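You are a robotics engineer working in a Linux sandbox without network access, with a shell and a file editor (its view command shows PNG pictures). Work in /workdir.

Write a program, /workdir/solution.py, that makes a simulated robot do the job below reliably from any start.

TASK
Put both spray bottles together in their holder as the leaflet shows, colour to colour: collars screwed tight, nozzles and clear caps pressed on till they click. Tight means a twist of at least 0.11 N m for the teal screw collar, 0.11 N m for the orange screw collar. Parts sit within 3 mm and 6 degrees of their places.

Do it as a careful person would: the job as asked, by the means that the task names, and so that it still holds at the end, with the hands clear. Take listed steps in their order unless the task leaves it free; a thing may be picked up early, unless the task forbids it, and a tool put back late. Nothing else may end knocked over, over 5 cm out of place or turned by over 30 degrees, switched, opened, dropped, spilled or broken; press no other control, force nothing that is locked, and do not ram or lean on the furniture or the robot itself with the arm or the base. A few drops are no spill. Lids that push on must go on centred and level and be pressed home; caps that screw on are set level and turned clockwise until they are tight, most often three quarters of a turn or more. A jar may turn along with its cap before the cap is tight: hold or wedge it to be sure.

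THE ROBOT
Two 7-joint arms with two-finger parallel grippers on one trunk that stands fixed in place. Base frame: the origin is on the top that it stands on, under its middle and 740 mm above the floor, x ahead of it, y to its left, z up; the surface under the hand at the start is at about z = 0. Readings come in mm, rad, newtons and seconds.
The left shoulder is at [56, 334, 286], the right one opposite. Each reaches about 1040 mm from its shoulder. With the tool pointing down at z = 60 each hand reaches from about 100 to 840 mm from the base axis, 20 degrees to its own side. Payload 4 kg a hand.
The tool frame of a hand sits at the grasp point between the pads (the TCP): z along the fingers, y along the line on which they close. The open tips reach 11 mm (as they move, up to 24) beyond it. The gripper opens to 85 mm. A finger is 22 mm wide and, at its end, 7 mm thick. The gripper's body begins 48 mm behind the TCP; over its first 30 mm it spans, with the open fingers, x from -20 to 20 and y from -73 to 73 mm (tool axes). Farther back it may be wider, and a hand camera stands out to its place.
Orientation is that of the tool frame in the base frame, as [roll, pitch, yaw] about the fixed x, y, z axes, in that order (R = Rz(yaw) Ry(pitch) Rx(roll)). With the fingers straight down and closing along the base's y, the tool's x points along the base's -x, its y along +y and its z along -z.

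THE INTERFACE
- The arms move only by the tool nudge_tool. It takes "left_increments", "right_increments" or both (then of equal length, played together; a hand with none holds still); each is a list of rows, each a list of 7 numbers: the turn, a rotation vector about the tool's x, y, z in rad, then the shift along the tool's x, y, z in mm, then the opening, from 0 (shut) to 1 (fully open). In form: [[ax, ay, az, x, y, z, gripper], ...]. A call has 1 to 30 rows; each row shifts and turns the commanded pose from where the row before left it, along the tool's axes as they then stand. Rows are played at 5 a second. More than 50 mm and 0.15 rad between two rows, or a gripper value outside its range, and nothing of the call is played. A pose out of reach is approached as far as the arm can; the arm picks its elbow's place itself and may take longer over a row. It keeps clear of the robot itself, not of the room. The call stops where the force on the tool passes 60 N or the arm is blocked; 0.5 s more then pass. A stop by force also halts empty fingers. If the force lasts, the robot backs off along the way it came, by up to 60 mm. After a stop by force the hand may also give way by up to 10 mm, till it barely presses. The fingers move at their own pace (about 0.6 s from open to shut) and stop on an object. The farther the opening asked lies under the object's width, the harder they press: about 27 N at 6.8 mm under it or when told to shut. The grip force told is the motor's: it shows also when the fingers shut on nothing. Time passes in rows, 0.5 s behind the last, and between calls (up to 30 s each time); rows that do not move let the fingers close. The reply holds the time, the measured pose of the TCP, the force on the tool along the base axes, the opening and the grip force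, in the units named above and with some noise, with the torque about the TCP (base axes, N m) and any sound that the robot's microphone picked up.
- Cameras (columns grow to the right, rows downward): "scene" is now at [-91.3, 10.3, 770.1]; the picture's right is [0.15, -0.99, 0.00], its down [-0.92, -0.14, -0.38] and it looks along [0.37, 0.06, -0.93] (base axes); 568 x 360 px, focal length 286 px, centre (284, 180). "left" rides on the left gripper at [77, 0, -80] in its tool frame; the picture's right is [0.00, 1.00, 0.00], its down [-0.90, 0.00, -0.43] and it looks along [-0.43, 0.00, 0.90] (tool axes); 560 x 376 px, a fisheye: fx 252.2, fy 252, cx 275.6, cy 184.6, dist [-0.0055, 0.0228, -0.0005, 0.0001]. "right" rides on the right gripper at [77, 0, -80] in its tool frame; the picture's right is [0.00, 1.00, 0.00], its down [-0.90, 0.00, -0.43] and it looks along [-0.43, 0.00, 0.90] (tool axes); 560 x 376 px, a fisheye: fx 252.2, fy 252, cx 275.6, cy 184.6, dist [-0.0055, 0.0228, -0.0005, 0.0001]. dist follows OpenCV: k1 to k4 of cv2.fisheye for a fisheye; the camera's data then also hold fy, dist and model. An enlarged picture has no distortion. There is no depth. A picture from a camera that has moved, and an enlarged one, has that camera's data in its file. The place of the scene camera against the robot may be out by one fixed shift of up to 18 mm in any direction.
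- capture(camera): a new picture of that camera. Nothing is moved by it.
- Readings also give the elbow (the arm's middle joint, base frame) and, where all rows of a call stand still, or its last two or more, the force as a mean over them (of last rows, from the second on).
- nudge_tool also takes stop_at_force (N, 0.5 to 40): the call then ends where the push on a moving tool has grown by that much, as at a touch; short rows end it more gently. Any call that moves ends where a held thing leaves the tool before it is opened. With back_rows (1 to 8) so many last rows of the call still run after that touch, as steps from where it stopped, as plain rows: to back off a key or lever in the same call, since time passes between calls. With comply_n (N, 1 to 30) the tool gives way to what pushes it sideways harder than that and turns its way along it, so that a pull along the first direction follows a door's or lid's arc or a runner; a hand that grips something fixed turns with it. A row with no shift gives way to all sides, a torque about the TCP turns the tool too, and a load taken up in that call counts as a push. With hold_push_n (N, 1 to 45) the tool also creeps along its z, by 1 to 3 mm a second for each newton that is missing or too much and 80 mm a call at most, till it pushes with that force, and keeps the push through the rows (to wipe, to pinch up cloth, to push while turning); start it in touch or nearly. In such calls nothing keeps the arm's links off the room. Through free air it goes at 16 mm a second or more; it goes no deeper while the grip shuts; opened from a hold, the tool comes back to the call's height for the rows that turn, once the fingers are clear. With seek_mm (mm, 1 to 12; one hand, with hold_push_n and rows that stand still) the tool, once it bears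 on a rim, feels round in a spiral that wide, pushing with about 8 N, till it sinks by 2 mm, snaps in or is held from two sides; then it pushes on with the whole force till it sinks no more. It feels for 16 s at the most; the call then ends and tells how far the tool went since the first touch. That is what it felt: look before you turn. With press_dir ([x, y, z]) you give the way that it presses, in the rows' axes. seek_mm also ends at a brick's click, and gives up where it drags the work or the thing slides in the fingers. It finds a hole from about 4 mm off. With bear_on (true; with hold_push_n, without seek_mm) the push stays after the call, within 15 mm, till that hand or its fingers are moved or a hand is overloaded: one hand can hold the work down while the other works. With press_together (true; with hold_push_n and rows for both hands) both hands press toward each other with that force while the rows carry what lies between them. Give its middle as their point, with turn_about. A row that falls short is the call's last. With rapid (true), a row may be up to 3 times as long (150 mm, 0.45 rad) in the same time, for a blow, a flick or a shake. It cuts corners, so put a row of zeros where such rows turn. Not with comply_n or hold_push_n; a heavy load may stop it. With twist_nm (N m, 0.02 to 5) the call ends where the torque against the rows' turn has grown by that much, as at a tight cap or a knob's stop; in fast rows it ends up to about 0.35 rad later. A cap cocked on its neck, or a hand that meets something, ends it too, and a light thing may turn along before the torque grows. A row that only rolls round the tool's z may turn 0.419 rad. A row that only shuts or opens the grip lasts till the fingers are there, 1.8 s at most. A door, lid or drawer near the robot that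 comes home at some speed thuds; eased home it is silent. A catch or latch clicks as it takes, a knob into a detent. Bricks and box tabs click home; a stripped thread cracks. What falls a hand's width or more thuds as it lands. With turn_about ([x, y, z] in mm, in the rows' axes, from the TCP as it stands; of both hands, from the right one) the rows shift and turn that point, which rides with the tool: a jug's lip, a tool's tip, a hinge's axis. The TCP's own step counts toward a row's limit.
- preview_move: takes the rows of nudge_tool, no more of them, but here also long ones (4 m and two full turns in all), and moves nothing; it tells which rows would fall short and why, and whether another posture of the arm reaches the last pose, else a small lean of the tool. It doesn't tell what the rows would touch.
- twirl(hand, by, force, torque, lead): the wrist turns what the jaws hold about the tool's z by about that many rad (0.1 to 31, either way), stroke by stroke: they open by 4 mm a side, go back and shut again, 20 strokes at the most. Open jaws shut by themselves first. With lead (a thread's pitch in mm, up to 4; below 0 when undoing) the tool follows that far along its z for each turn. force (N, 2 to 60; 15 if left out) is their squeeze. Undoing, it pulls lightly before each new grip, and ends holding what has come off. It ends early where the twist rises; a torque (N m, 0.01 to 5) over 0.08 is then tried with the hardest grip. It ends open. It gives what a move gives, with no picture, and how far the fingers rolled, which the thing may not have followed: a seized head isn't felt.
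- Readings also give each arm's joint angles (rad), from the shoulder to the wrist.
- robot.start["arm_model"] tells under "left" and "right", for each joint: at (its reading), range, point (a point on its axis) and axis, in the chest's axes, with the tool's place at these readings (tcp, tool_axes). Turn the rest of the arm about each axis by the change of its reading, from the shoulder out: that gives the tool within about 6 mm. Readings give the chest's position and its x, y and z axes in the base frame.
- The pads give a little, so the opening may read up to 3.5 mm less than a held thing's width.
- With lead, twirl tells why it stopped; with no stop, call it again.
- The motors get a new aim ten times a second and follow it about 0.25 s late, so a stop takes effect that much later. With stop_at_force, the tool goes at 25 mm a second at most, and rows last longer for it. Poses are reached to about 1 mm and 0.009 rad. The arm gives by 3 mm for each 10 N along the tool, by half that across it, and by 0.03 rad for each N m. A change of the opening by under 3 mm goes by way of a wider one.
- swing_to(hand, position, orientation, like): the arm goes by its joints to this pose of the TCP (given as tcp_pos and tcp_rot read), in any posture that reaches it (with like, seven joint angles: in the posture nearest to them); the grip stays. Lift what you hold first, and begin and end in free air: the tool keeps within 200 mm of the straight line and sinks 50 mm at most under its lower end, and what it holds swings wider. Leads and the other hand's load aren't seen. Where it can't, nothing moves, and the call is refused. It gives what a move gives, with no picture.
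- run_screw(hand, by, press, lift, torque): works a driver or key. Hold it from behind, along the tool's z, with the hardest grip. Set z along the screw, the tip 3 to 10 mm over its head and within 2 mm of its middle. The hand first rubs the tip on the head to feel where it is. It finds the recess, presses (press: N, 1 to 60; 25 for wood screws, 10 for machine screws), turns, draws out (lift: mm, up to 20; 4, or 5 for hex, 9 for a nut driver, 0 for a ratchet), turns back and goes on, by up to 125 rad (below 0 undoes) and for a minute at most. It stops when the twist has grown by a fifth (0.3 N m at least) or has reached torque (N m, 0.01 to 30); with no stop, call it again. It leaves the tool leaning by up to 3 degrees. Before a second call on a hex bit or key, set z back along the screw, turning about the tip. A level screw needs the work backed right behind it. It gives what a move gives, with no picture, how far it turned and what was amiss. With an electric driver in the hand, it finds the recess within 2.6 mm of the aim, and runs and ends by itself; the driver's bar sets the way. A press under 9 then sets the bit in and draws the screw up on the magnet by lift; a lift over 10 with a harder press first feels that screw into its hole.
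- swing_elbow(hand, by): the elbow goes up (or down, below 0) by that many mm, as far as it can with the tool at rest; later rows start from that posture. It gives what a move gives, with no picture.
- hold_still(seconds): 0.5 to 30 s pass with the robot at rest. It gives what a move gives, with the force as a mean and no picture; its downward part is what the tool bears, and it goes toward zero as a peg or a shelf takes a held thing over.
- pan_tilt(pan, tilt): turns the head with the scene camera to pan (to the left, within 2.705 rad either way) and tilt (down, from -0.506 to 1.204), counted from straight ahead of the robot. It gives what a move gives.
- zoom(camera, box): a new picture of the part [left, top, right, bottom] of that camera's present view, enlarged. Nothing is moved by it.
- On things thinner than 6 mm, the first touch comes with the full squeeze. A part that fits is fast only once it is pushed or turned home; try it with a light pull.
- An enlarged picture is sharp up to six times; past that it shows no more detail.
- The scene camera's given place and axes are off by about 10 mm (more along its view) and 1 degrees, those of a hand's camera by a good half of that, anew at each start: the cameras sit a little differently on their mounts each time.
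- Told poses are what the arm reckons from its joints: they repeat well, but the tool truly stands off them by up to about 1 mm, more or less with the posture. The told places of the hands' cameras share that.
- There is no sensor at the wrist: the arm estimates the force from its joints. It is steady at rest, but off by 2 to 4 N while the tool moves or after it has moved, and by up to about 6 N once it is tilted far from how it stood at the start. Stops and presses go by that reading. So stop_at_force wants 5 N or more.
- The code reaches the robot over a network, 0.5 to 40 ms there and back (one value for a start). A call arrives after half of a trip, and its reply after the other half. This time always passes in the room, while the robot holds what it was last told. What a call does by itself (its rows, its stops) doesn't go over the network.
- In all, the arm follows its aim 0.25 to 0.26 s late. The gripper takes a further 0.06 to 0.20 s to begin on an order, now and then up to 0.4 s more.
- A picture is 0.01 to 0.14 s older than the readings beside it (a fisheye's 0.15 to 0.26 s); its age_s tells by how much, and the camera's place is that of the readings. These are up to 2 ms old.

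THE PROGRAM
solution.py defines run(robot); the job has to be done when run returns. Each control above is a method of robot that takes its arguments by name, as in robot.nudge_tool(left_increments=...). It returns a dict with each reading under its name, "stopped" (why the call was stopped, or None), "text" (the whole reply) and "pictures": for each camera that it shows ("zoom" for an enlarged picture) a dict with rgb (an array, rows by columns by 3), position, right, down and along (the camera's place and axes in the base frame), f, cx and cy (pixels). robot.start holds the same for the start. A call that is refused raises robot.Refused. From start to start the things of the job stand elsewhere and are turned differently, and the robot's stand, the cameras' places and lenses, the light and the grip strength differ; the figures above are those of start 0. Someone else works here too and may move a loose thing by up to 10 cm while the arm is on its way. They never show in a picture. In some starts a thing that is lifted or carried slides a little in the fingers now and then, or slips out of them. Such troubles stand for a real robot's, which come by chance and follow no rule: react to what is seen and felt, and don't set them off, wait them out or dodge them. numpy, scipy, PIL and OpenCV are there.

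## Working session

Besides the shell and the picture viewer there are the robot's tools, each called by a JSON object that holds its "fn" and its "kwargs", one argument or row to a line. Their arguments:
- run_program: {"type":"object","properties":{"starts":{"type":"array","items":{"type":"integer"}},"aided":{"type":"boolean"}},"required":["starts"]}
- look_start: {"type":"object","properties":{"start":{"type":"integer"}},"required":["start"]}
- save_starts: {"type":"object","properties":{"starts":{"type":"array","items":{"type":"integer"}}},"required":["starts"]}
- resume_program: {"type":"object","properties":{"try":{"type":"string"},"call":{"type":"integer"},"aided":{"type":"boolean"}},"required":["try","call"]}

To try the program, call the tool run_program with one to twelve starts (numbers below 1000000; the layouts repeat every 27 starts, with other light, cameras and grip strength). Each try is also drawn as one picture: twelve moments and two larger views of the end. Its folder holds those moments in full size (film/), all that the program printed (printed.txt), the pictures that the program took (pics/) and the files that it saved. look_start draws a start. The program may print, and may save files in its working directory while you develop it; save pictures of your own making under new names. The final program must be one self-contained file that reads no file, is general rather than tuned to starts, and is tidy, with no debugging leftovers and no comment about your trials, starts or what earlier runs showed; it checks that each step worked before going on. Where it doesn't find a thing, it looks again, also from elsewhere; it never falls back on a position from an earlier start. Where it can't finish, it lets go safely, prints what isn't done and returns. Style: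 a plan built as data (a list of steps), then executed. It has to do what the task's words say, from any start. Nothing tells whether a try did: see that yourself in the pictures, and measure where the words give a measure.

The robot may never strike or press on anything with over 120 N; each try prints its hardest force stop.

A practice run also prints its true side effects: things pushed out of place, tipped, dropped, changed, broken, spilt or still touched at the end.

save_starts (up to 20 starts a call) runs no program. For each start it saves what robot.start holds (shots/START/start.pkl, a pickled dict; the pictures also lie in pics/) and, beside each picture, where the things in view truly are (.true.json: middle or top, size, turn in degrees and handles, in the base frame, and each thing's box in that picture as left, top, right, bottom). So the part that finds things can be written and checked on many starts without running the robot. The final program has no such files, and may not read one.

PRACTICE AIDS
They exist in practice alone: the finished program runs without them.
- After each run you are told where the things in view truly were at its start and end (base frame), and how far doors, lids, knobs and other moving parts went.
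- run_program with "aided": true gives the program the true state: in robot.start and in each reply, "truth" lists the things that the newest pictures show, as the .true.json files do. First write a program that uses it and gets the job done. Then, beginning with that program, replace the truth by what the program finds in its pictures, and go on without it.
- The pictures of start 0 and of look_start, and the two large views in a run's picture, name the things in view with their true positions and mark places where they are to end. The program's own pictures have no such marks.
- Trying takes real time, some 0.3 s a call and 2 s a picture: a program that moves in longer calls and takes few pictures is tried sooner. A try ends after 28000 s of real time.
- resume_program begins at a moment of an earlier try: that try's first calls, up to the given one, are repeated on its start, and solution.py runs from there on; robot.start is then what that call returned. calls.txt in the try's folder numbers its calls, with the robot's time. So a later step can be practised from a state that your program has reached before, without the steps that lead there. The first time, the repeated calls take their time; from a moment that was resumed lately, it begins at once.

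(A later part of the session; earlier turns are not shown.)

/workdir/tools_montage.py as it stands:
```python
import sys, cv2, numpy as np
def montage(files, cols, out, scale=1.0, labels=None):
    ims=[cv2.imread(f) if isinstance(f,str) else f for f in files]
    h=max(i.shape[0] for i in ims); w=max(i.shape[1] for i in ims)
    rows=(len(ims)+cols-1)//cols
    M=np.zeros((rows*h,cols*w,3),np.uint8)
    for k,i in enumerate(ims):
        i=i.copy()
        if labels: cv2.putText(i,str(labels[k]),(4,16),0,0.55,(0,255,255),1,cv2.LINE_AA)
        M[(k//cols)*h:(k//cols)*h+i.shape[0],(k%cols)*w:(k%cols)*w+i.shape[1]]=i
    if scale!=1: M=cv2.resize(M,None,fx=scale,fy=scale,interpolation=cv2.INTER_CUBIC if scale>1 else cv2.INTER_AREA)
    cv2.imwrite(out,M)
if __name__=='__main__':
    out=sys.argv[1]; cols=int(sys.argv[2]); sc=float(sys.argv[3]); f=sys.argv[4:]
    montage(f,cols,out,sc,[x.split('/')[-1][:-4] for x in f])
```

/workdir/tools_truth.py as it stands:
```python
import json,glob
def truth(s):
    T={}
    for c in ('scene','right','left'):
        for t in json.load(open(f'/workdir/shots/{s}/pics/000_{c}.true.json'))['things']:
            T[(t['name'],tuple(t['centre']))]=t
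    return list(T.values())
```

View /workdir/tmp/a.png

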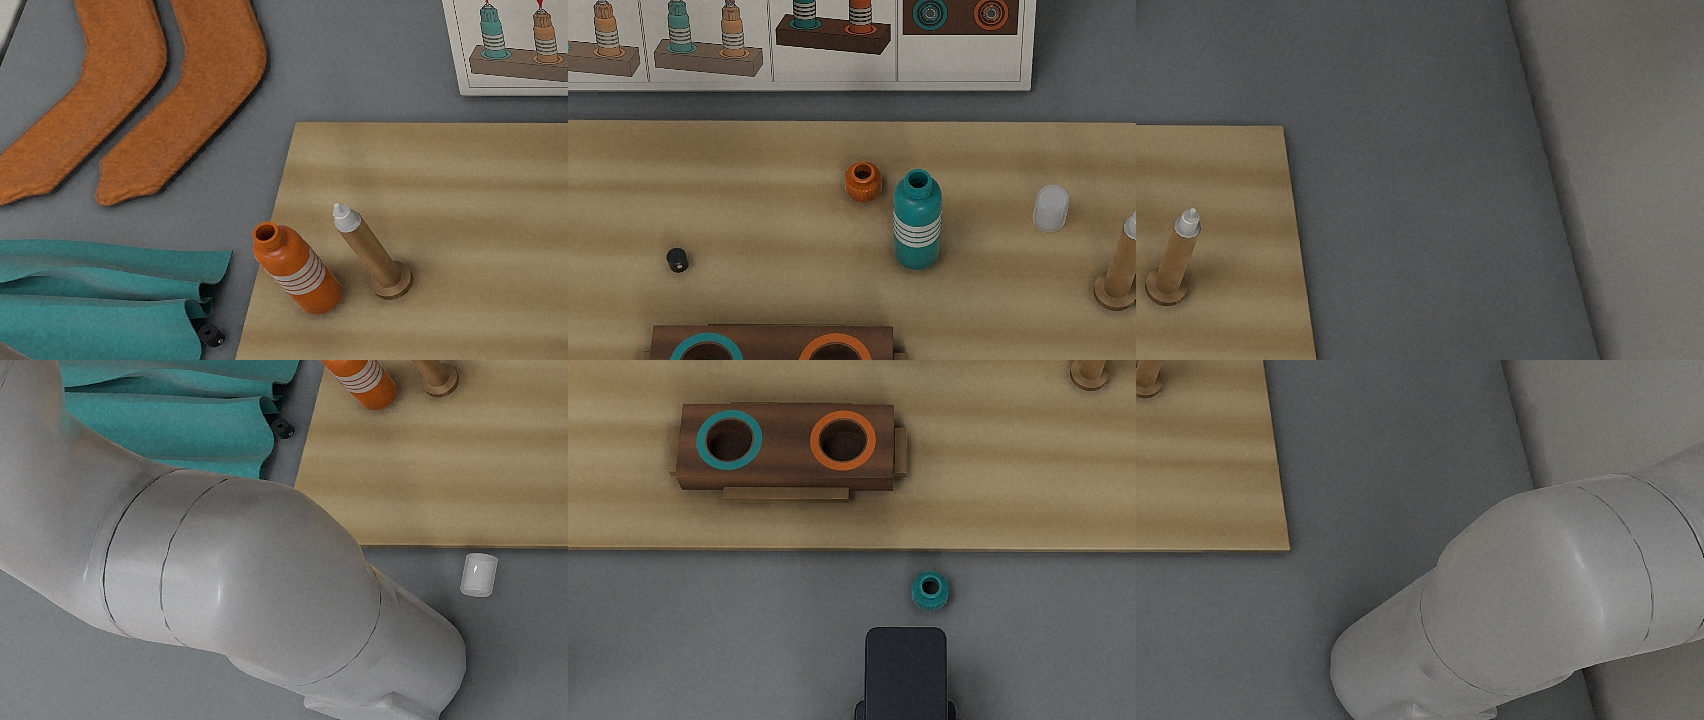

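View /workdir/tmp/b.png

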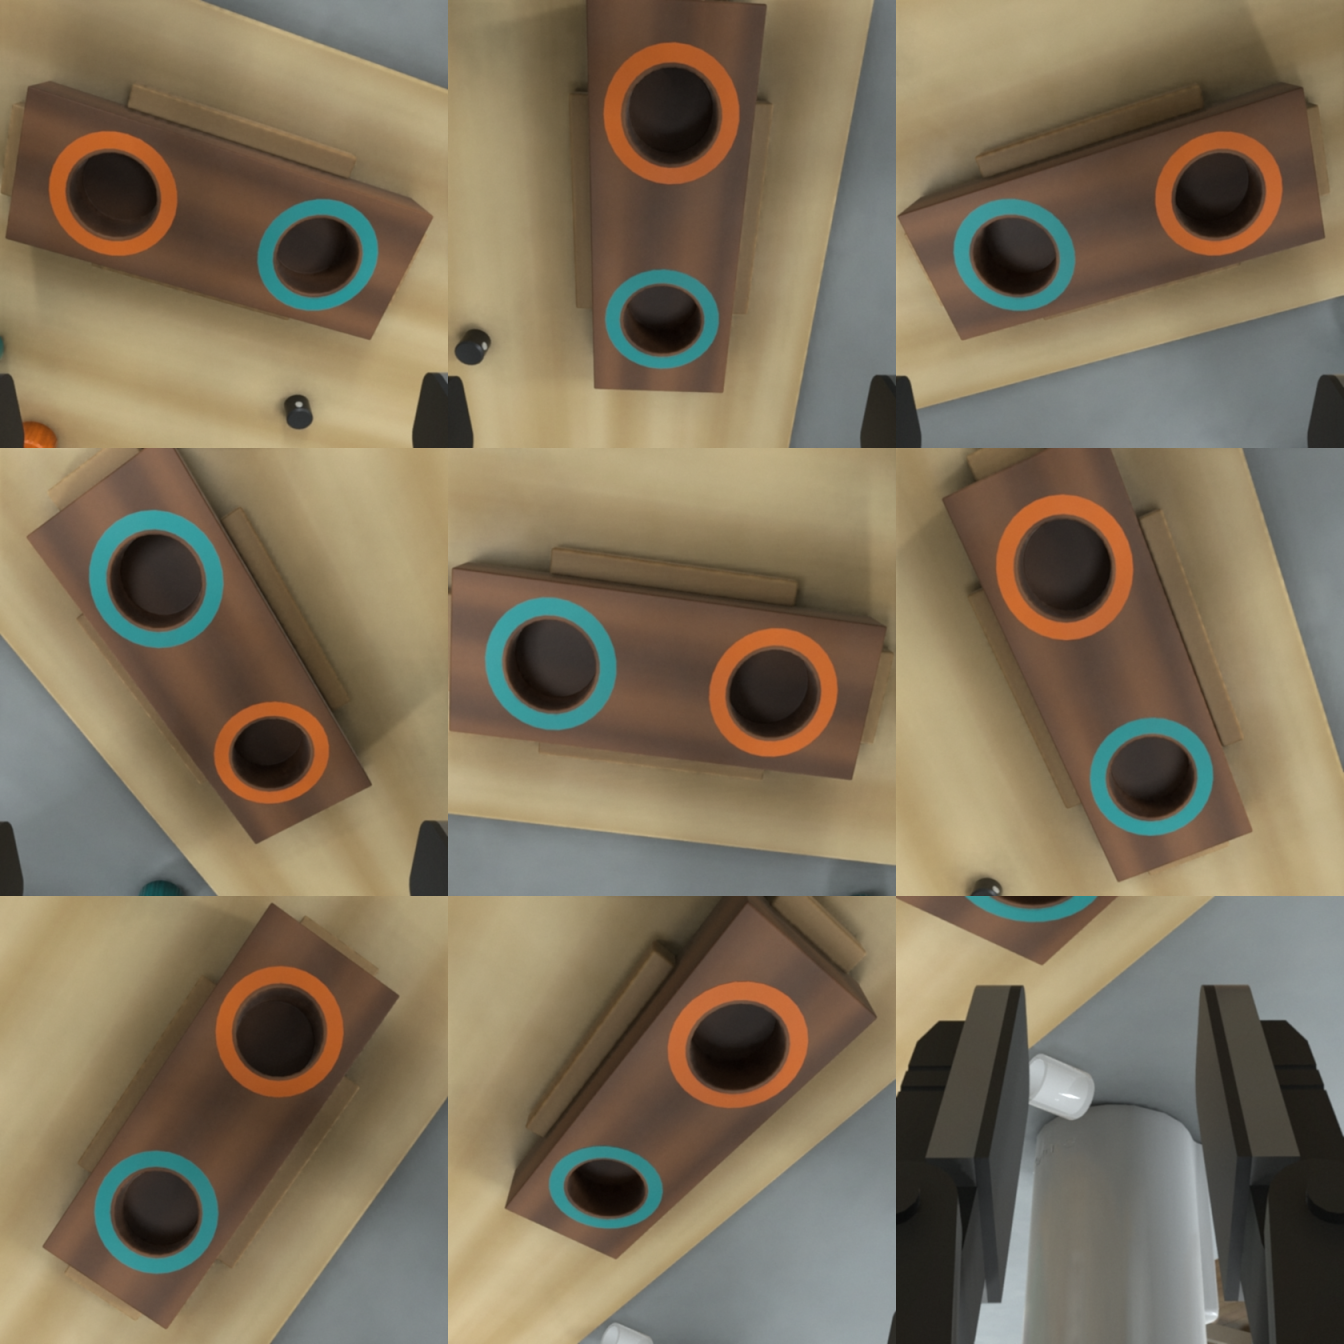

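```bash
cd /workdir; python -c "
import pickle,numpy as np,cv2
from tools_montage import montage
d=pickle.load(open('runs/014_start10/data.pkl','rb'))
ims=[]
for p in d['parts']:
    ims+= [p[2][2]['rgb'][:,:,::-1].copy(),p[3][2]['rgb'][:,:,::-1].copy()]
montage(ims,5,'tmp/a.png',0.6)
d=pickle.load(open('runs/014_start23/data.pkl','rb'))
ims=[]
for p in d['parts']:
    ims+= [p[2][2]['rgb'][:,:,::-1].copy(),p[3][2]['rgb'][:,:,::-1].copy()]
montage(ims,5,'tmp/b.png',0.6)
"
```

```text
(no output)
```

View /workdir/tmp/a.png

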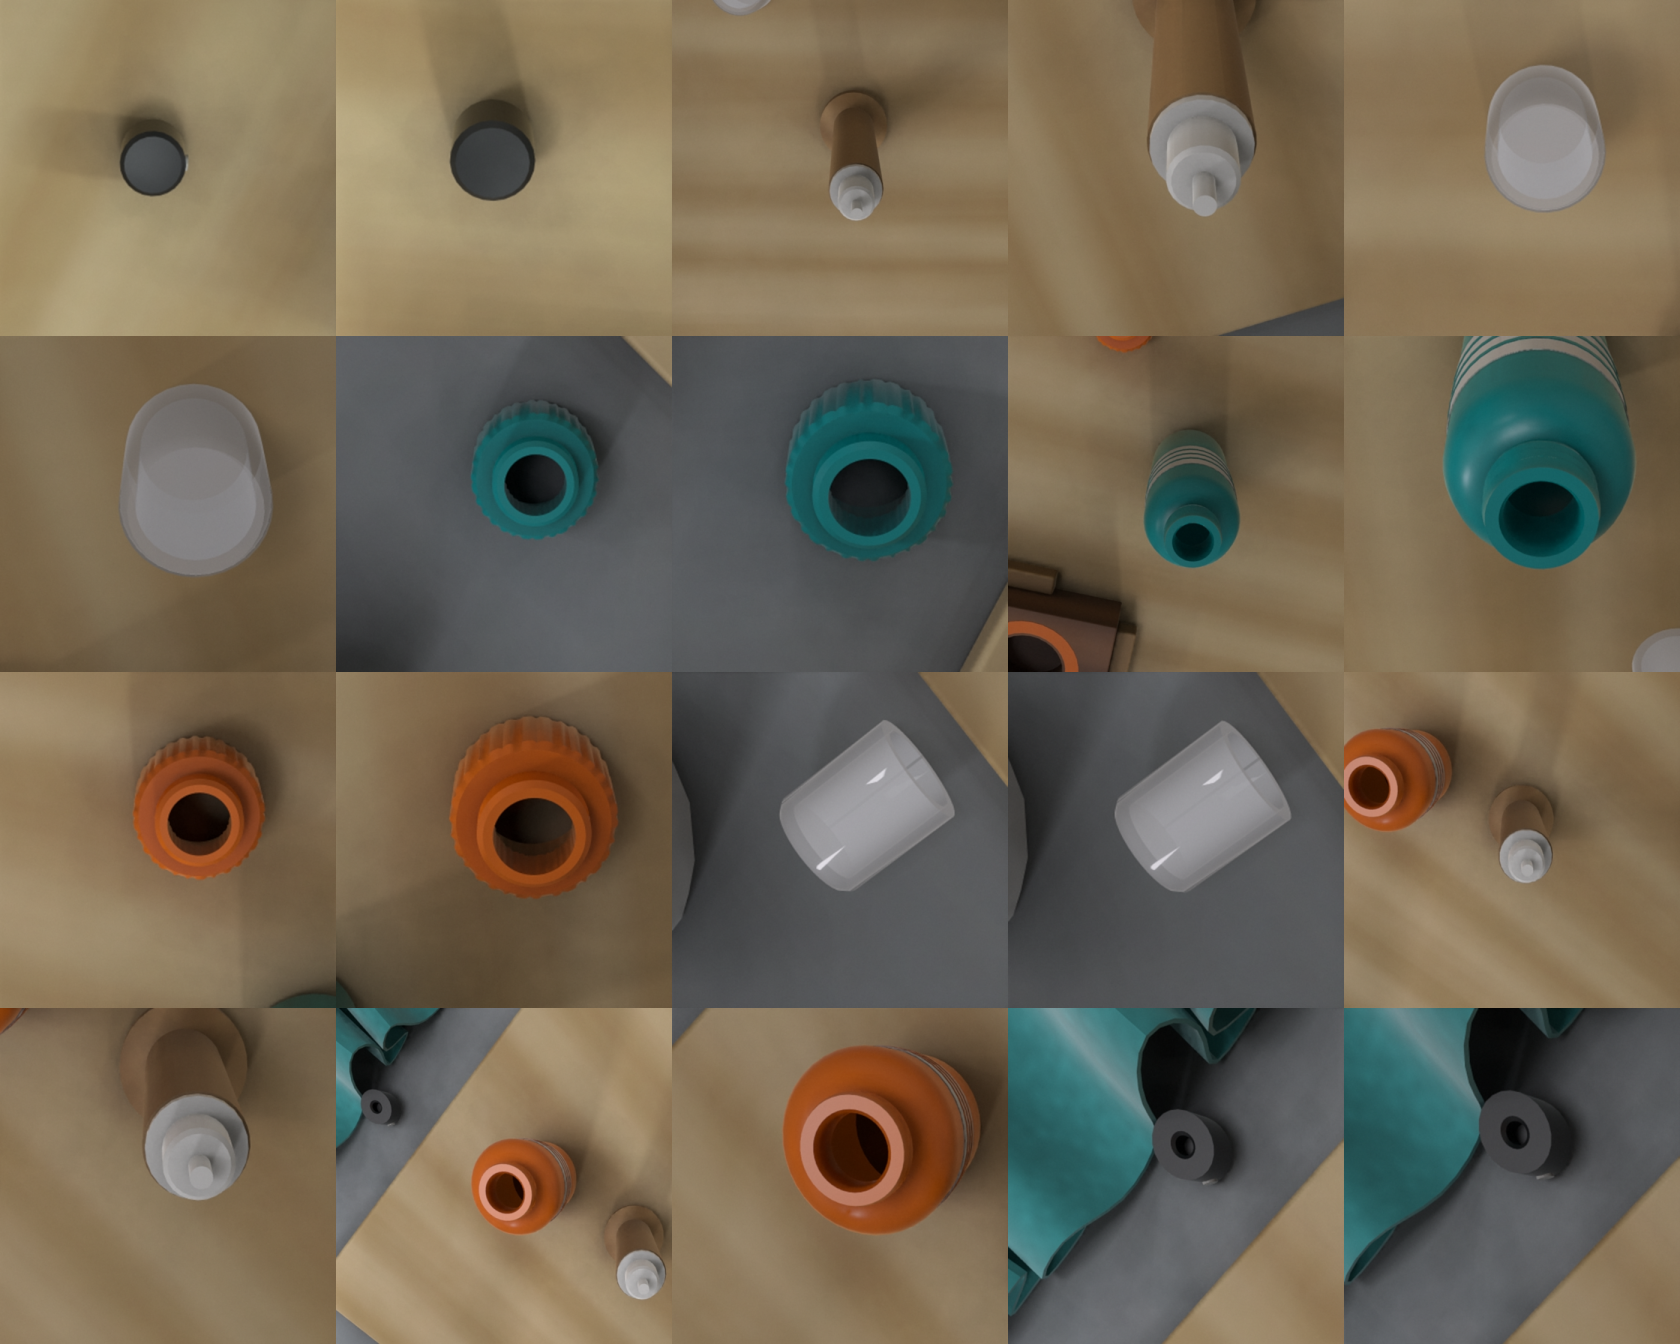

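View /workdir/tmp/b.png

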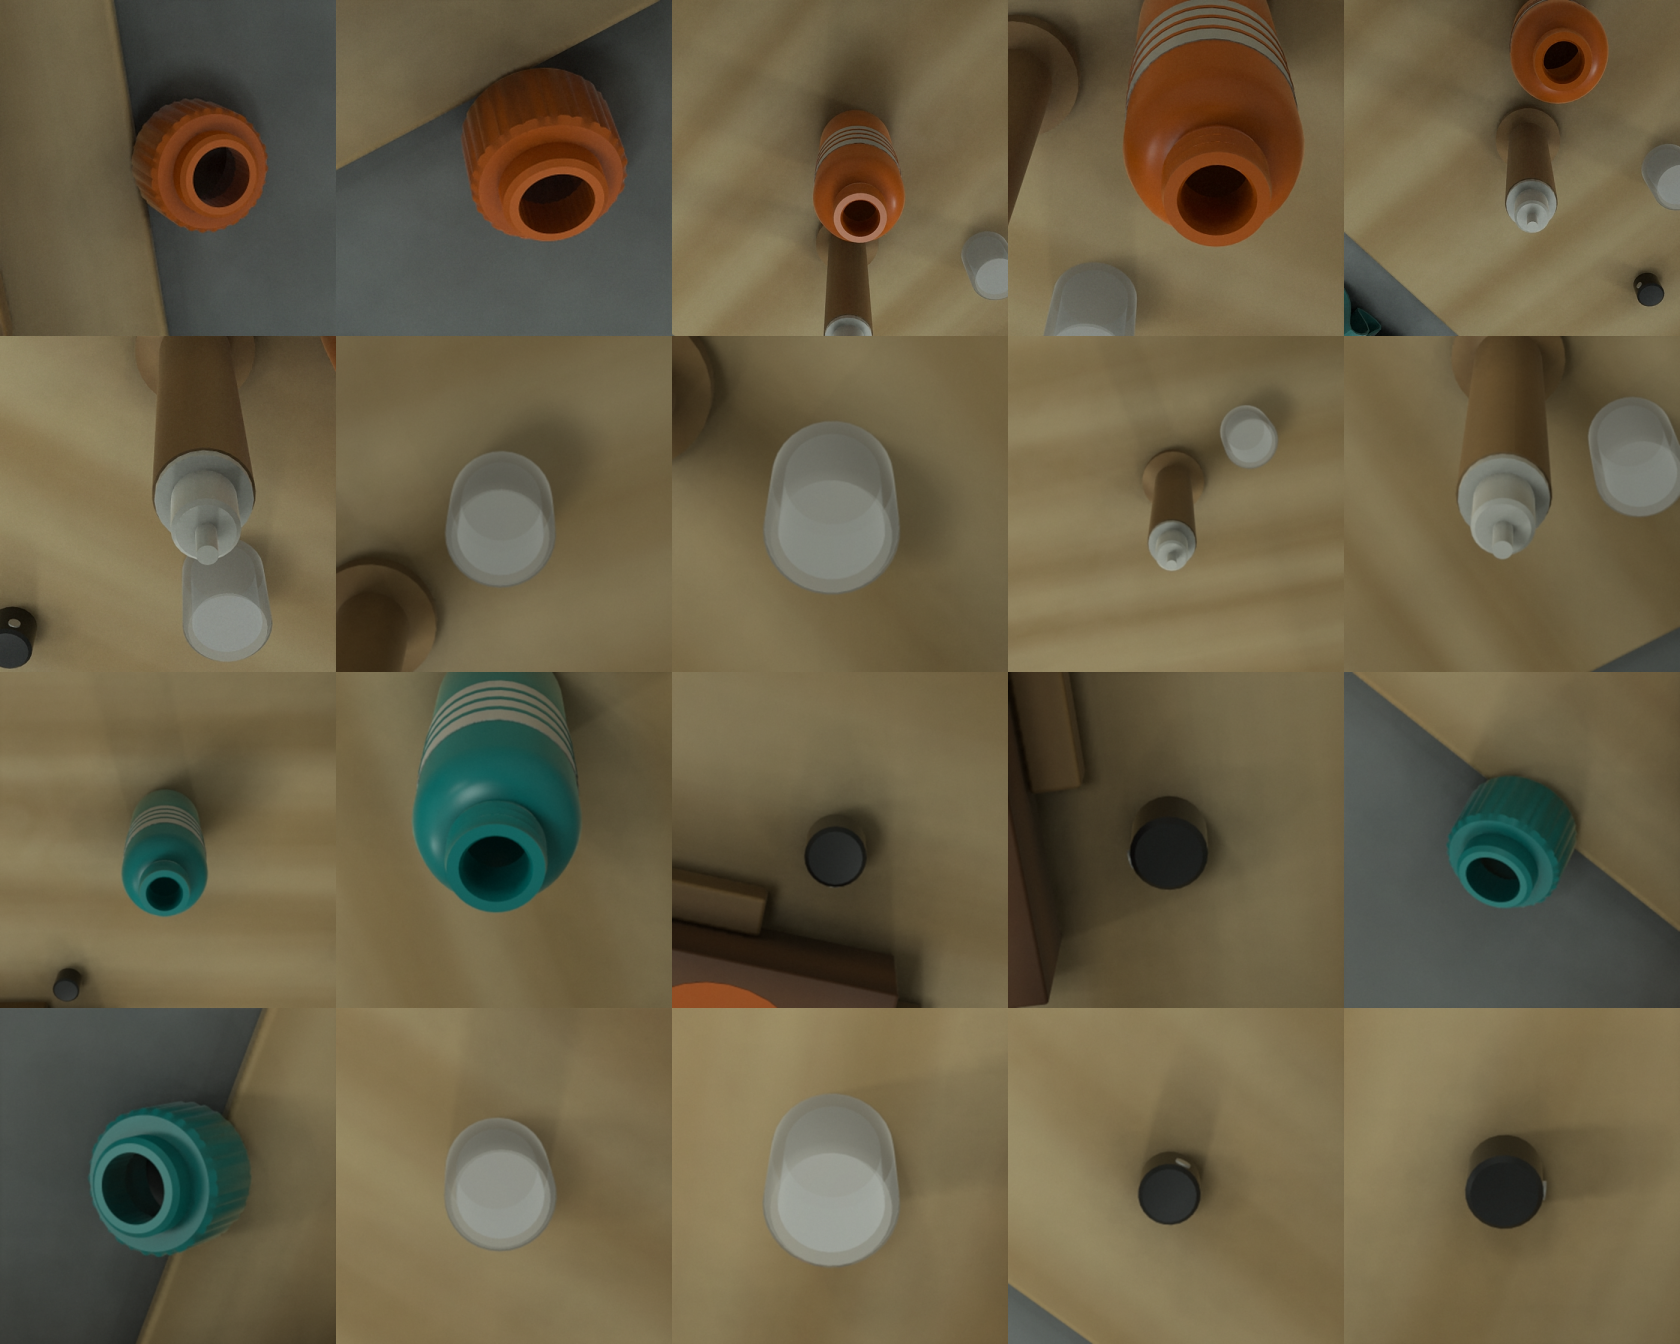

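```bash
cd /workdir; cat > dev/cal1.py <<'EOF'
import pickle,numpy as np,cv2,sys
from scipy.optimize import least_squares
from scipy.spatial.transform import Rotation as Rot
from scipy import ndimage as ndi
np.set_printoptions(precision=2,suppress=True,linewidth=170)
def cam(p): return np.array(p['position']),np.array([p['right'],p['down'],p['along']]).T
def ring_points(p,col):
    hsv=cv2.cvtColor(cv2.GaussianBlur(p['rgb'],(0,0),1),cv2.COLOR_RGB2HSV_FULL).astype(float); h=hsv[...,0]*360/256; s=hsv[...,1]/255; v=hsv[...,2]
    m=(abs(h-180)<25)&(s>.4)&(v>30) if col==0 else (abs(h-22)<12)&(s>.68)&(v>60)
    cs,hi=cv2.findContours(m.astype(np.uint8),cv2.RETR_CCOMP,cv2.CHAIN_APPROX_NONE)
    best=None
    for i,c in enumerate(cs):
        if hi[0,i,3]>=0 and (best is None or cv2.contourArea(c)>cv2.contourArea(cs[best])): best=i
    if best is None or cv2.contourArea(cs[best])<1500: return None
    out=[]; im=cv2.GaussianBlur(p['rgb'].astype(np.float32),(0,0),0.8)
    for c in (cs[hi[0,best,3]],cs[best]):
        (x,y),(a,b),ang=cv2.fitEllipse(c); t=np.linspace(0,2*np.pi,60,endpoint=False); R=Rot.from_euler('z',ang,degrees=True).as_matrix()[:2,:2]
        P=np.c_[a/2*np.cos(t),b/2*np.sin(t)]@R.T+[x,y]; N=np.c_[b*np.cos(t),a*np.sin(t)]@R.T; N/=np.linalg.norm(N,axis=1)[:,None]
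        ss=np.arange(-3,3.1,.25); Q=P[:,None]+N[:,None]*ss[:,None]
        f=lambda Q:np.stack([ndi.map_coordinates(im[...,k],[Q[...,1],Q[...,0]],order=1) for k in range(3)],-1)
        g=np.linalg.norm(f(Q+N[:,None])-f(Q-N[:,None]),axis=2)**4
        out.append(P+N*((g*ss).sum(1)/g.sum(1))[:,None])
    return out
def calib(views,verbose=True,fixr=None):
    obs=[]
    for k,p in enumerate(views):
        for col in (0,1):
            r=ring_points(p,col)
            if r is None: continue
            for j in (0,1): obs.append((k,col,j,np.c_[(r[j]+.5-[p['cx'],p['cy']])/p['f'],np.ones(60)]))
    def res(x):
        out=[]
        for k,col,j,d in obs:
            o,A=cam(views[k]); o=o+A@x[:3]; A=A@Rot.from_rotvec(x[3:6]/100).as_matrix(); D=d@A.T
            P=o+D*((x[10]-o[2])/D[:,2])[:,None]
            out.append(np.linalg.norm(P[:,:2]-x[6+2*col:8+2*col],axis=1)-(x[11+j] if fixr is None else fixr[j]))
        return np.concatenate(out)
    x=np.r_[np.zeros(6),H[0],H[1]+45,H[0],H[1]-45,37,26,19]
    s=least_squares(lambda x:np.r_[res(x),x[:3]/50,x[3:6]/10],x,loss='soft_l1',f_scale=.2)
    r=res(s.x).reshape(-1,60)
    if verbose: print('  t',s.x[:3],'w deg',np.degrees(s.x[3:6]/100),'rings',s.x[6:10]-[H[0],H[1]+45,H[0],H[1]-45],'z',s.x[10:],'rms %.3f'%r.std(), len(obs)//2)
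    return s.x
if __name__=='__main__':
  out={}
  for st in (0,10,23):
    d=pickle.load(open(f'runs/014_start{st}/data.pkl','rb')); H=[t for t in d['truth0'] if 'holder' in t['name']][0]['centre']
    for h in ('left','right'):
        V=[r[2] for r in d['rings'] if r[0]==h and len(r)==3]; print(st,h,H)
        out[st,h]=calib(V); calib(V[:4]); calib([V[i] for i in (0,1,2,3,4)]); calib([V[i] for i in (0,3,6,7)])
  pickle.dump(out,open('tmp/cal.pkl','wb'))
EOF
python dev/cal1.py
```

```text
0 left [290.0, 95.0, 23.0]
  t [-1.51  5.08  3.1 ] w deg [ 0.38  0.52 -1.23] rings [-0.36  1.    1.71  0.73] z [39.34 26.07 19.39] rms 0.315 16
  t [ 10.62 -28.55 134.38] w deg [-0.11 -5.69 11.36] rings [  7.13 -15.92  -5.5   18.27] z [-17.67  16.53  12.28] rms 0.138 8
  t [ 11.8  -63.99 148.89] w deg [ 0.12 -4.15  9.07] rings [ 8.52  0.72 -7.16  2.09] z [-120.71   25.99   19.32] rms 0.148 10
  t [ 0.88  5.87 -0.14] w deg [ 0.51  0.01 -1.9 ] rings [-0.67  1.65  2.38  0.16] z [39.52 26.45 19.64] rms 0.374 8
0 right [290.0, 95.0, 23.0]
  t [1.52 0.57 0.46] w deg [ 0.6   0.25 -0.44] rings [-0.2   0.11  1.02  0.54] z [38.48 25.85 19.25] rms 0.164 16
  t [ -0.2   10.49 113.08] w deg [1.32 0.56 0.15] rings [  0.41 -33.58   0.5   33.81] z [95.27  6.53  4.86] rms 0.079 8
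  t [  2.58  30.33 -60.06] w deg [ 0.76 -0.11  0.49] rings [0.42 0.03 0.03 0.61] z [105.96  25.81  19.22] rms 0.162 10
  t [3.21 2.   2.65] w deg [ 0.97 -0.27  0.5 ] rings [ 0.65 -0.28  0.22  0.89] z [38.57 25.62 19.07] rms 0.140 8
10 left [240.0, 95.0, 23.0]
  t [1.78 4.73 4.54] w deg [ 0.34 -0.07  1.66] rings [ 0.99  0.79 -1.78  1.08] z [40.05 25.93 19.31] rms 0.261 16
  t [-6.13 -9.86 37.71] w deg [ 0.17  2.68 -4.2 ] rings [-3.93 -0.3   3.11  2.2 ] z [ 8.61 25.36 18.87] rms 0.072 8
  t [ -6.48 -22.41  61.51] w deg [ 0.35  2.74 -4.28] rings [-4.2   0.8   3.22  1.17] z [-23.51  25.98  19.34] rms 0.078 10
  t [0.59 5.82 3.82] w deg [0.61 0.33 1.05] rings [ 0.59  0.95 -1.    0.99] z [40.14 25.99 19.34] rms 0.138 8
10 right [240.0, 95.0, 23.0]
  t [-7.36  3.45 11.66] w deg [-0.57  0.64 -1.7 ] rings [-1.48 -0.9   1.43 -0.64] z [38.27 25.93 19.31] rms 0.231 16
  t [ -2.93 -14.9  147.53] w deg [-0.2   0.48 -1.31] rings [ -0.46 -27.     0.42  27.04] z [26.21 10.38  7.73] rms 0.119 8
  t [-28.97   2.49  27.63] w deg [ -0.58   8.64 -17.87] rings [-14.87  -3.63  15.58   2.26] z [24.18 25.84 19.25] rms 0.128 10
  t [-9.11  3.02 11.2 ] w deg [-0.73  1.19 -2.43] rings [-2.26 -0.76  2.   -0.62] z [38.28 26.   19.36] rms 0.205 8
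23 left [290.0, 45.0, 23.0]
  t [-4.73  0.25  1.44] w deg [-0.02 -0.73  0.59] rings [-0.41  0.45 -1.19  0.43] z [37.89 25.96 19.41] rms 0.162 16
  t [-16.31  44.78   7.77] w deg [ -0.17   9.09 -19.94] rings [ -8.98 -24.55   7.48  25.14] z [157.97  12.55   9.38] rms 0.046 8
  t [-23.85  10.57 -12.11] w deg [ -0.12   5.55 -12.39] rings [-11.61  -0.94   9.97   1.8 ] z [55.07 25.92 19.38] rms 0.088 10
  t [-2.84 -0.66  2.03] w deg [-0.21 -1.26  1.42] rings [ 0.35  0.27 -1.92  0.53] z [37.83 25.9  19.35] rms 0.135 8
23 right [290.0, 45.0, 23.0]
  t [  1.72   1.37 -12.03] w deg [ 0.27 -0.14  0.03] rings [ 0.12  0.65 -0.59  0.63] z [37.11 26.   19.29] rms 0.201 16
  t [-3.08 18.6   8.38] w deg [ 0.13  1.69 -3.63] rings [ -2.17 -13.2    1.74  14.38] z [93.4  18.07 13.39] rms 0.098 8
  t [ -4.21  11.48 -33.03] w deg [ 0.35  1.67 -3.93] rings [-3.43  0.65  2.71  0.51] z [59.48 26.1  19.36] rms 0.130 10
  t [ 1.09 -0.42 -7.65] w deg [-0.04  0.06 -0.52] rings [-0.45 -0.17 -0.23  1.37] z [37.06 25.56 18.95] rms 0.147 8
```

```bash
cd /workdir; cat > dev/cal2.py <<'EOF'
exec(open('dev/cal1.py').read().split("def calib")[0])
def calib(views,H,usef=False):
    obs=[]
    for k,p in enumerate(views):
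        for col in (0,1):
            r=ring_points(p,col)
            if r is None: continue
            for j in (0,1): obs.append((k,col,j,(r[j]+.5-[p['cx'],p['cy']])/p['f']))
    def res(x,vec=False):
        out=[]
        for k,col,j,d in obs:
            o,A=cam(views[k]); o=o+A@x[:3]; A=A@Rot.from_rotvec(x[3:6]/100).as_matrix(); D=np.c_[d*(1+x[9]/100*usef),np.ones(60)]@A.T
            P=o+D*((37-o[2])/D[:,2])[:,None]; e=P[:,:2]-x[6:8]-[0,45-90*col]; n=np.linalg.norm(e,axis=1); r=n-(26,x[8])[j]
            out.append(np.linalg.lstsq(np.c_[e/n[:,None],np.ones(60)],r,rcond=None)[0] if vec else r)
        return np.array(out) if vec else np.concatenate(out)
    x=np.r_[np.zeros(6),H[0],H[1],19,0]
    s=least_squares(lambda x:np.r_[res(x),x[:3]/50,x[3:6]/10,x[9]/10],x,loss='soft_l1',f_scale=.2)
    print('  t',s.x[:3],'w deg',np.degrees(s.x[3:6]/100),'H',s.x[6:8]-H[:2],'ri,f%',s.x[8:],'rms %.3f'%res(s.x).std())
    return s.x,res(s.x,True)
out={}
for st in (0,10,23):
    d=pickle.load(open(f'runs/014_start{st}/data.pkl','rb')); H=[t for t in d['truth0'] if 'holder' in t['name']][0]['centre']
    for h in ('left','right'):
        V=[r[2] for r in d['rings'] if r[0]==h and len(r)==3]; print(st,h,H)
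        x,v=calib(V[:6],H); out[st,h]=x[:6]*[1,1,1,.01,.01,.01]; calib(V[:6],H,True)
        if st==0: print(v[::2].T)
pickle.dump(out,open('tmp/cal.pkl','wb'))
EOF
python dev/cal2.py; python -c "
from tools_truth import truth
for s in range(27):
    T=truth(s); H=[t for t in T if 'holder' in t['name']]; 
    print(s,[int(v) for v in H[0]['centre']] if H else None, ' '.join(f\"{t['name'].split()[0][0]}{t['name'].split()[-1][:3]}({t['centre'][0]:.0f},{t['centre'][1]:.0f}){'/'+str(t['tilt']) if t['tilt'] else ''}\" for t in T if t['name'].split()[-1] in('bottle','collar','nozzle','cap')))
"
```

```text
0 left [290.0, 95.0, 23.0]
  t [0.28 4.17 5.91] w deg [ 0.43 -0.07 -0.04] H [0.72 0.89] ri,f% [19.34  0.  ] rms 0.208
  t [0.28 4.05 6.43] w deg [ 0.4  -0.07 -0.04] H [0.72 0.89] ri,f% [19.34  0.22] rms 0.206
[[ 0.3   0.46  0.01 -0.25  0.04 -0.17  0.02  0.   -0.16 -0.01 -0.2  -0.02]
 [ 0.15 -0.03 -0.32 -0.44 -0.05  0.1   0.09  0.21  0.09  0.08  0.05 -0.03]
 [ 0.06  0.08  0.02  0.04 -0.06 -0.03 -0.04 -0.01 -0.02  0.    0.01  0.02]]
0 right [290.0, 95.0, 23.0]
  t [ 2.65 -0.15  0.62] w deg [ 0.54 -0.09  0.27] H [0.4  0.35] ri,f% [19.35  0.  ] rms 0.173
  t [ 2.66 -0.31  1.46] w deg [ 0.5  -0.1   0.27] H [0.4  0.35] ri,f% [19.35  0.35] rms 0.171
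[[ 0.08  0.26  0.01 -0.16  0.2  -0.01 -0.07 -0.27 -0.05  0.06 -0.14  0.03]
 [ 0.21 -0.33 -0.08  0.14 -0.21 -0.13  0.03  0.09  0.04  0.22  0.02  0.1 ]
 [ 0.14  0.08 -0.06 -0.06 -0.05 -0.01  0.   -0.   -0.08 -0.06 -0.04 -0.04]]
10 left [240.0, 95.0, 23.0]
  t [-0.45  3.28  6.63] w deg [ 0.29  0.69 -0.01] H [-0.44  0.89] ri,f% [19.36  0.  ] rms 0.200
  t [-0.46  3.03  7.65] w deg [ 0.23  0.69 -0.02] H [-0.44  0.89] ri,f% [19.36  0.47] rms 0.199
10 right [240.0, 95.0, 23.0]
  t [-5.24  2.65 12.13] w deg [-0.6  -0.15 -0.02] H [-0.02 -0.81] ri,f% [19.36  0.  ] rms 0.167
  t [-5.25  2.66 12.07] w deg [-0.6  -0.15 -0.02] H [-0.02 -0.81] ri,f% [19.36 -0.03] rms 0.167
23 left [290.0, 45.0, 23.0]
  t [-5.44 -0.2   2.24] w deg [-0.03 -0.51  0.15] H [-0.82  0.47] ri,f% [19.41  0.  ] rms 0.140
  t [-5.44 -0.19  2.22] w deg [-0.03 -0.51  0.15] H [-0.82  0.47] ri,f% [19.41 -0.01] rms 0.140
23 right [290.0, 45.0, 23.0]
  t [  1.05   1.31 -11.83] w deg [ 0.28  0.06 -0.38] H [-0.23  0.6 ] ri,f% [19.29  0.  ] rms 0.171
  t [  1.04   1.21 -11.41] w deg [ 0.26  0.06 -0.38] H [-0.23  0.6 ] ri,f% [19.29  0.17] rms 0.171
0 [290, 95, 23] tbot(151,-36)/90 obot(347,405) tcol(376,-13) bnoz(282,-327) ccap(276,-195) ocol(463,-16) bnoz(418,129) ccap(211,96)
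1 [290, -55, 23] tbot(449,-336) obot(335,-184) tcol(403,4) bnoz(301,-227) ccap(227,-56) ocol(397,-80) bnoz(226,253) ccap(380,291)
2 [290, 95, 23] tbot(419,-86) obot(420,426) tcol(160,330) bnoz(425,-138) ccap(444,-186) ocol(270,-116) bnoz(134,241) ccap(224,122)
3 [240, 95, 23] tbot(409,70) obot(393,166) tcol(185,347) bnoz(364,-85) ccap(218,-310) ocol(255,-100) bnoz(359,314) ccap(241,322)
4 [240, -55, 23] tbot(393,-150) obot(354,55) tcol(295,115) bnoz(183,-198) ccap(296,-456) ocol(379,-11) bnoz(375,126) ccap(325,-9)
5 [290, -55, 23] tbot(218,-145) obot(368,-137) tcol(217,177) bnoz(264,-349) ccap(437,-129) ocol(372,-8) bnoz(127,95) ccap(344,259)
6 [240, 45, 23] tbot(342,-270) obot(383,350) tcol(413,-63) bnoz(336,44) ccap(188,-284) ocol(368,-124) bnoz(413,223) ccap(190,200)
7 [290, -5, 23] tbot(447,-10) obot(408,71) tcol(444,-119) bnoz(286,-376)/90 ccap(316,-132) ocol(424,-446) bnoz(415,273) ccap(400,339)
8 [290, -5, 23] tbot(234,-233) obot(220,352) tcol(394,-60) bnoz(198,24) ccap(195,-56) ocol(393,-169) bnoz(440,107) ccap(415,-11)
9 [290, 45, 23] tbot(337,-140) obot(273,-81) tcol(442,76) bnoz(229,-309) ccap(408,-71) ocol(357,-303) bnoz(259,184) ccap(423,194)
10 [240, 95, 23] tbot(349,-7) obot(302,399) tcol(126,-19) bnoz(337,172) ccap(379,-109) ocol(406,34) bnoz(268,478)/180 ccap(133,281)/90
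11 [290, 145, 23] tbot(252,-282)/90 obot(423,341) tcol(428,179) bnoz(462,87) ccap(306,-131) ocol(441,-28) bnoz(188,299) ccap(197,384)
12 [290, -5, 23] tbot(218,-212) obot(421,-30) tcol(407,198) bnoz(427,65) ccap(371,-173) ocol(459,-177) bnoz(225,150) ccap(222,14)
13 [290, -55, 23] tbot(161,-321)/90 obot(460,123) tcol(221,99) bnoz(311,-398) ccap(350,-372) ocol(360,-144) bnoz(428,-81) ccap(366,235)
14 [240, 95, 23] tbot(356,-206) obot(207,276) tcol(147,66)/22 bnoz(358,-164) ccap(333,6) ocol(249,-255) bnoz(175,207) ccap(360,444)
15 [240, -5, 23] tbot(175,-11) obot(349,170) tcol(307,-69) bnoz(276,-337) ccap(206,-360) ocol(311,-197) bnoz(130,-48) ccap(346,317)
16 [290, 145, 23] tbot(228,-31) obot(436,427) tcol(330,502) bnoz(408,125) ccap(446,23) ocol(421,-35) bnoz(181,182) ccap(370,231)
17 [290, 145, 23] tbot(285,13) obot(183,207) tcol(308,268) bnoz(197,-53) ccap(329,-240)/90 ocol(427,47) bnoz(378,248) ccap(260,483)
18 [290, 45, 23] tbot(263,-170) obot(364,386) tcol(443,16) bnoz(159,98) ccap(342,-127) ocol(442,115) bnoz(425,247) ccap(239,387)
19 [290, -5, 23] tbot(453,66) obot(451,202) tcol(451,-116) bnoz(409,48) ccap(248,-281) ocol(451,-66) bnoz(213,-7) ccap(404,314)
20 [290, -55, 23] tbot(212,8) obot(414,158) tcol(412,19) bnoz(412,-443) ccap(277,-234) ocol(198,-209)/24 bnoz(365,29) ccap(219,200)
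21 [240, 95, 23] tbot(371,-6) obot(342,206) tcol(381,275) bnoz(219,-109) ccap(209,-243) ocol(166,7) bnoz(297,289) ccap(381,137)
22 [290, -5, 23] tbot(379,-340) obot(237,332) tcol(242,145) bnoz(227,-364) ccap(375,-48) ocol(311,-133) bnoz(445,280) ccap(338,337)
23 [290, 45, 23] tbot(438,-75) obot(396,255) tcol(201,141)/31 bnoz(347,-19) ccap(382,-246) ocol(195,59)/20 bnoz(257,300) ccap(306,252)
24 [240, -5, 23] tbot(400,150) obot(370,-132) tcol(311,73) bnoz(231,-340) ccap(363,-270) ocol(300,-168) bnoz(145,112) ccap(355,273)
25 [240, 45, 23] tbot(283,-164) obot(162,198) tcol(341,-87) bnoz(282,-330) ccap(360,-279) ocol(183,-264) bnoz(270,186) ccap(83,213)
26 [290, 45, 23] tbot(175,-360) obot(361,348) tcol(414,-33) bnoz(220,-196) ccap(297,-79) ocol(362,99) bnoz(321,400) ccap(446,271)
```

```bash
cd /workdir; ls runs/006_start1/pics runs/012_start1/pics runs/013_start1/pics | grep png | tr '\n' ' '; python tools_montage.py tmp/a.png 4 0.75 $(ls runs/006_start1/pics/*zoom*.png | head -12)
```

```text
000_left.png 000_right.png 000_scene.png 014_zoom.png 020_zoom.png 025_zoom.png 028_zoom.png 029_zoom.png 032_zoom.png 036_zoom.png 037_zoom.png 045_zoom.png 046_zoom.png 048_zoom.png 110_zoom.png 117_zoom.png 118_zoom.png 135_zoom.png 138_zoom.png 123_zoom.png 148_zoom.png 149_zoom.png 168_zoom.png 169_zoom.png 
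```

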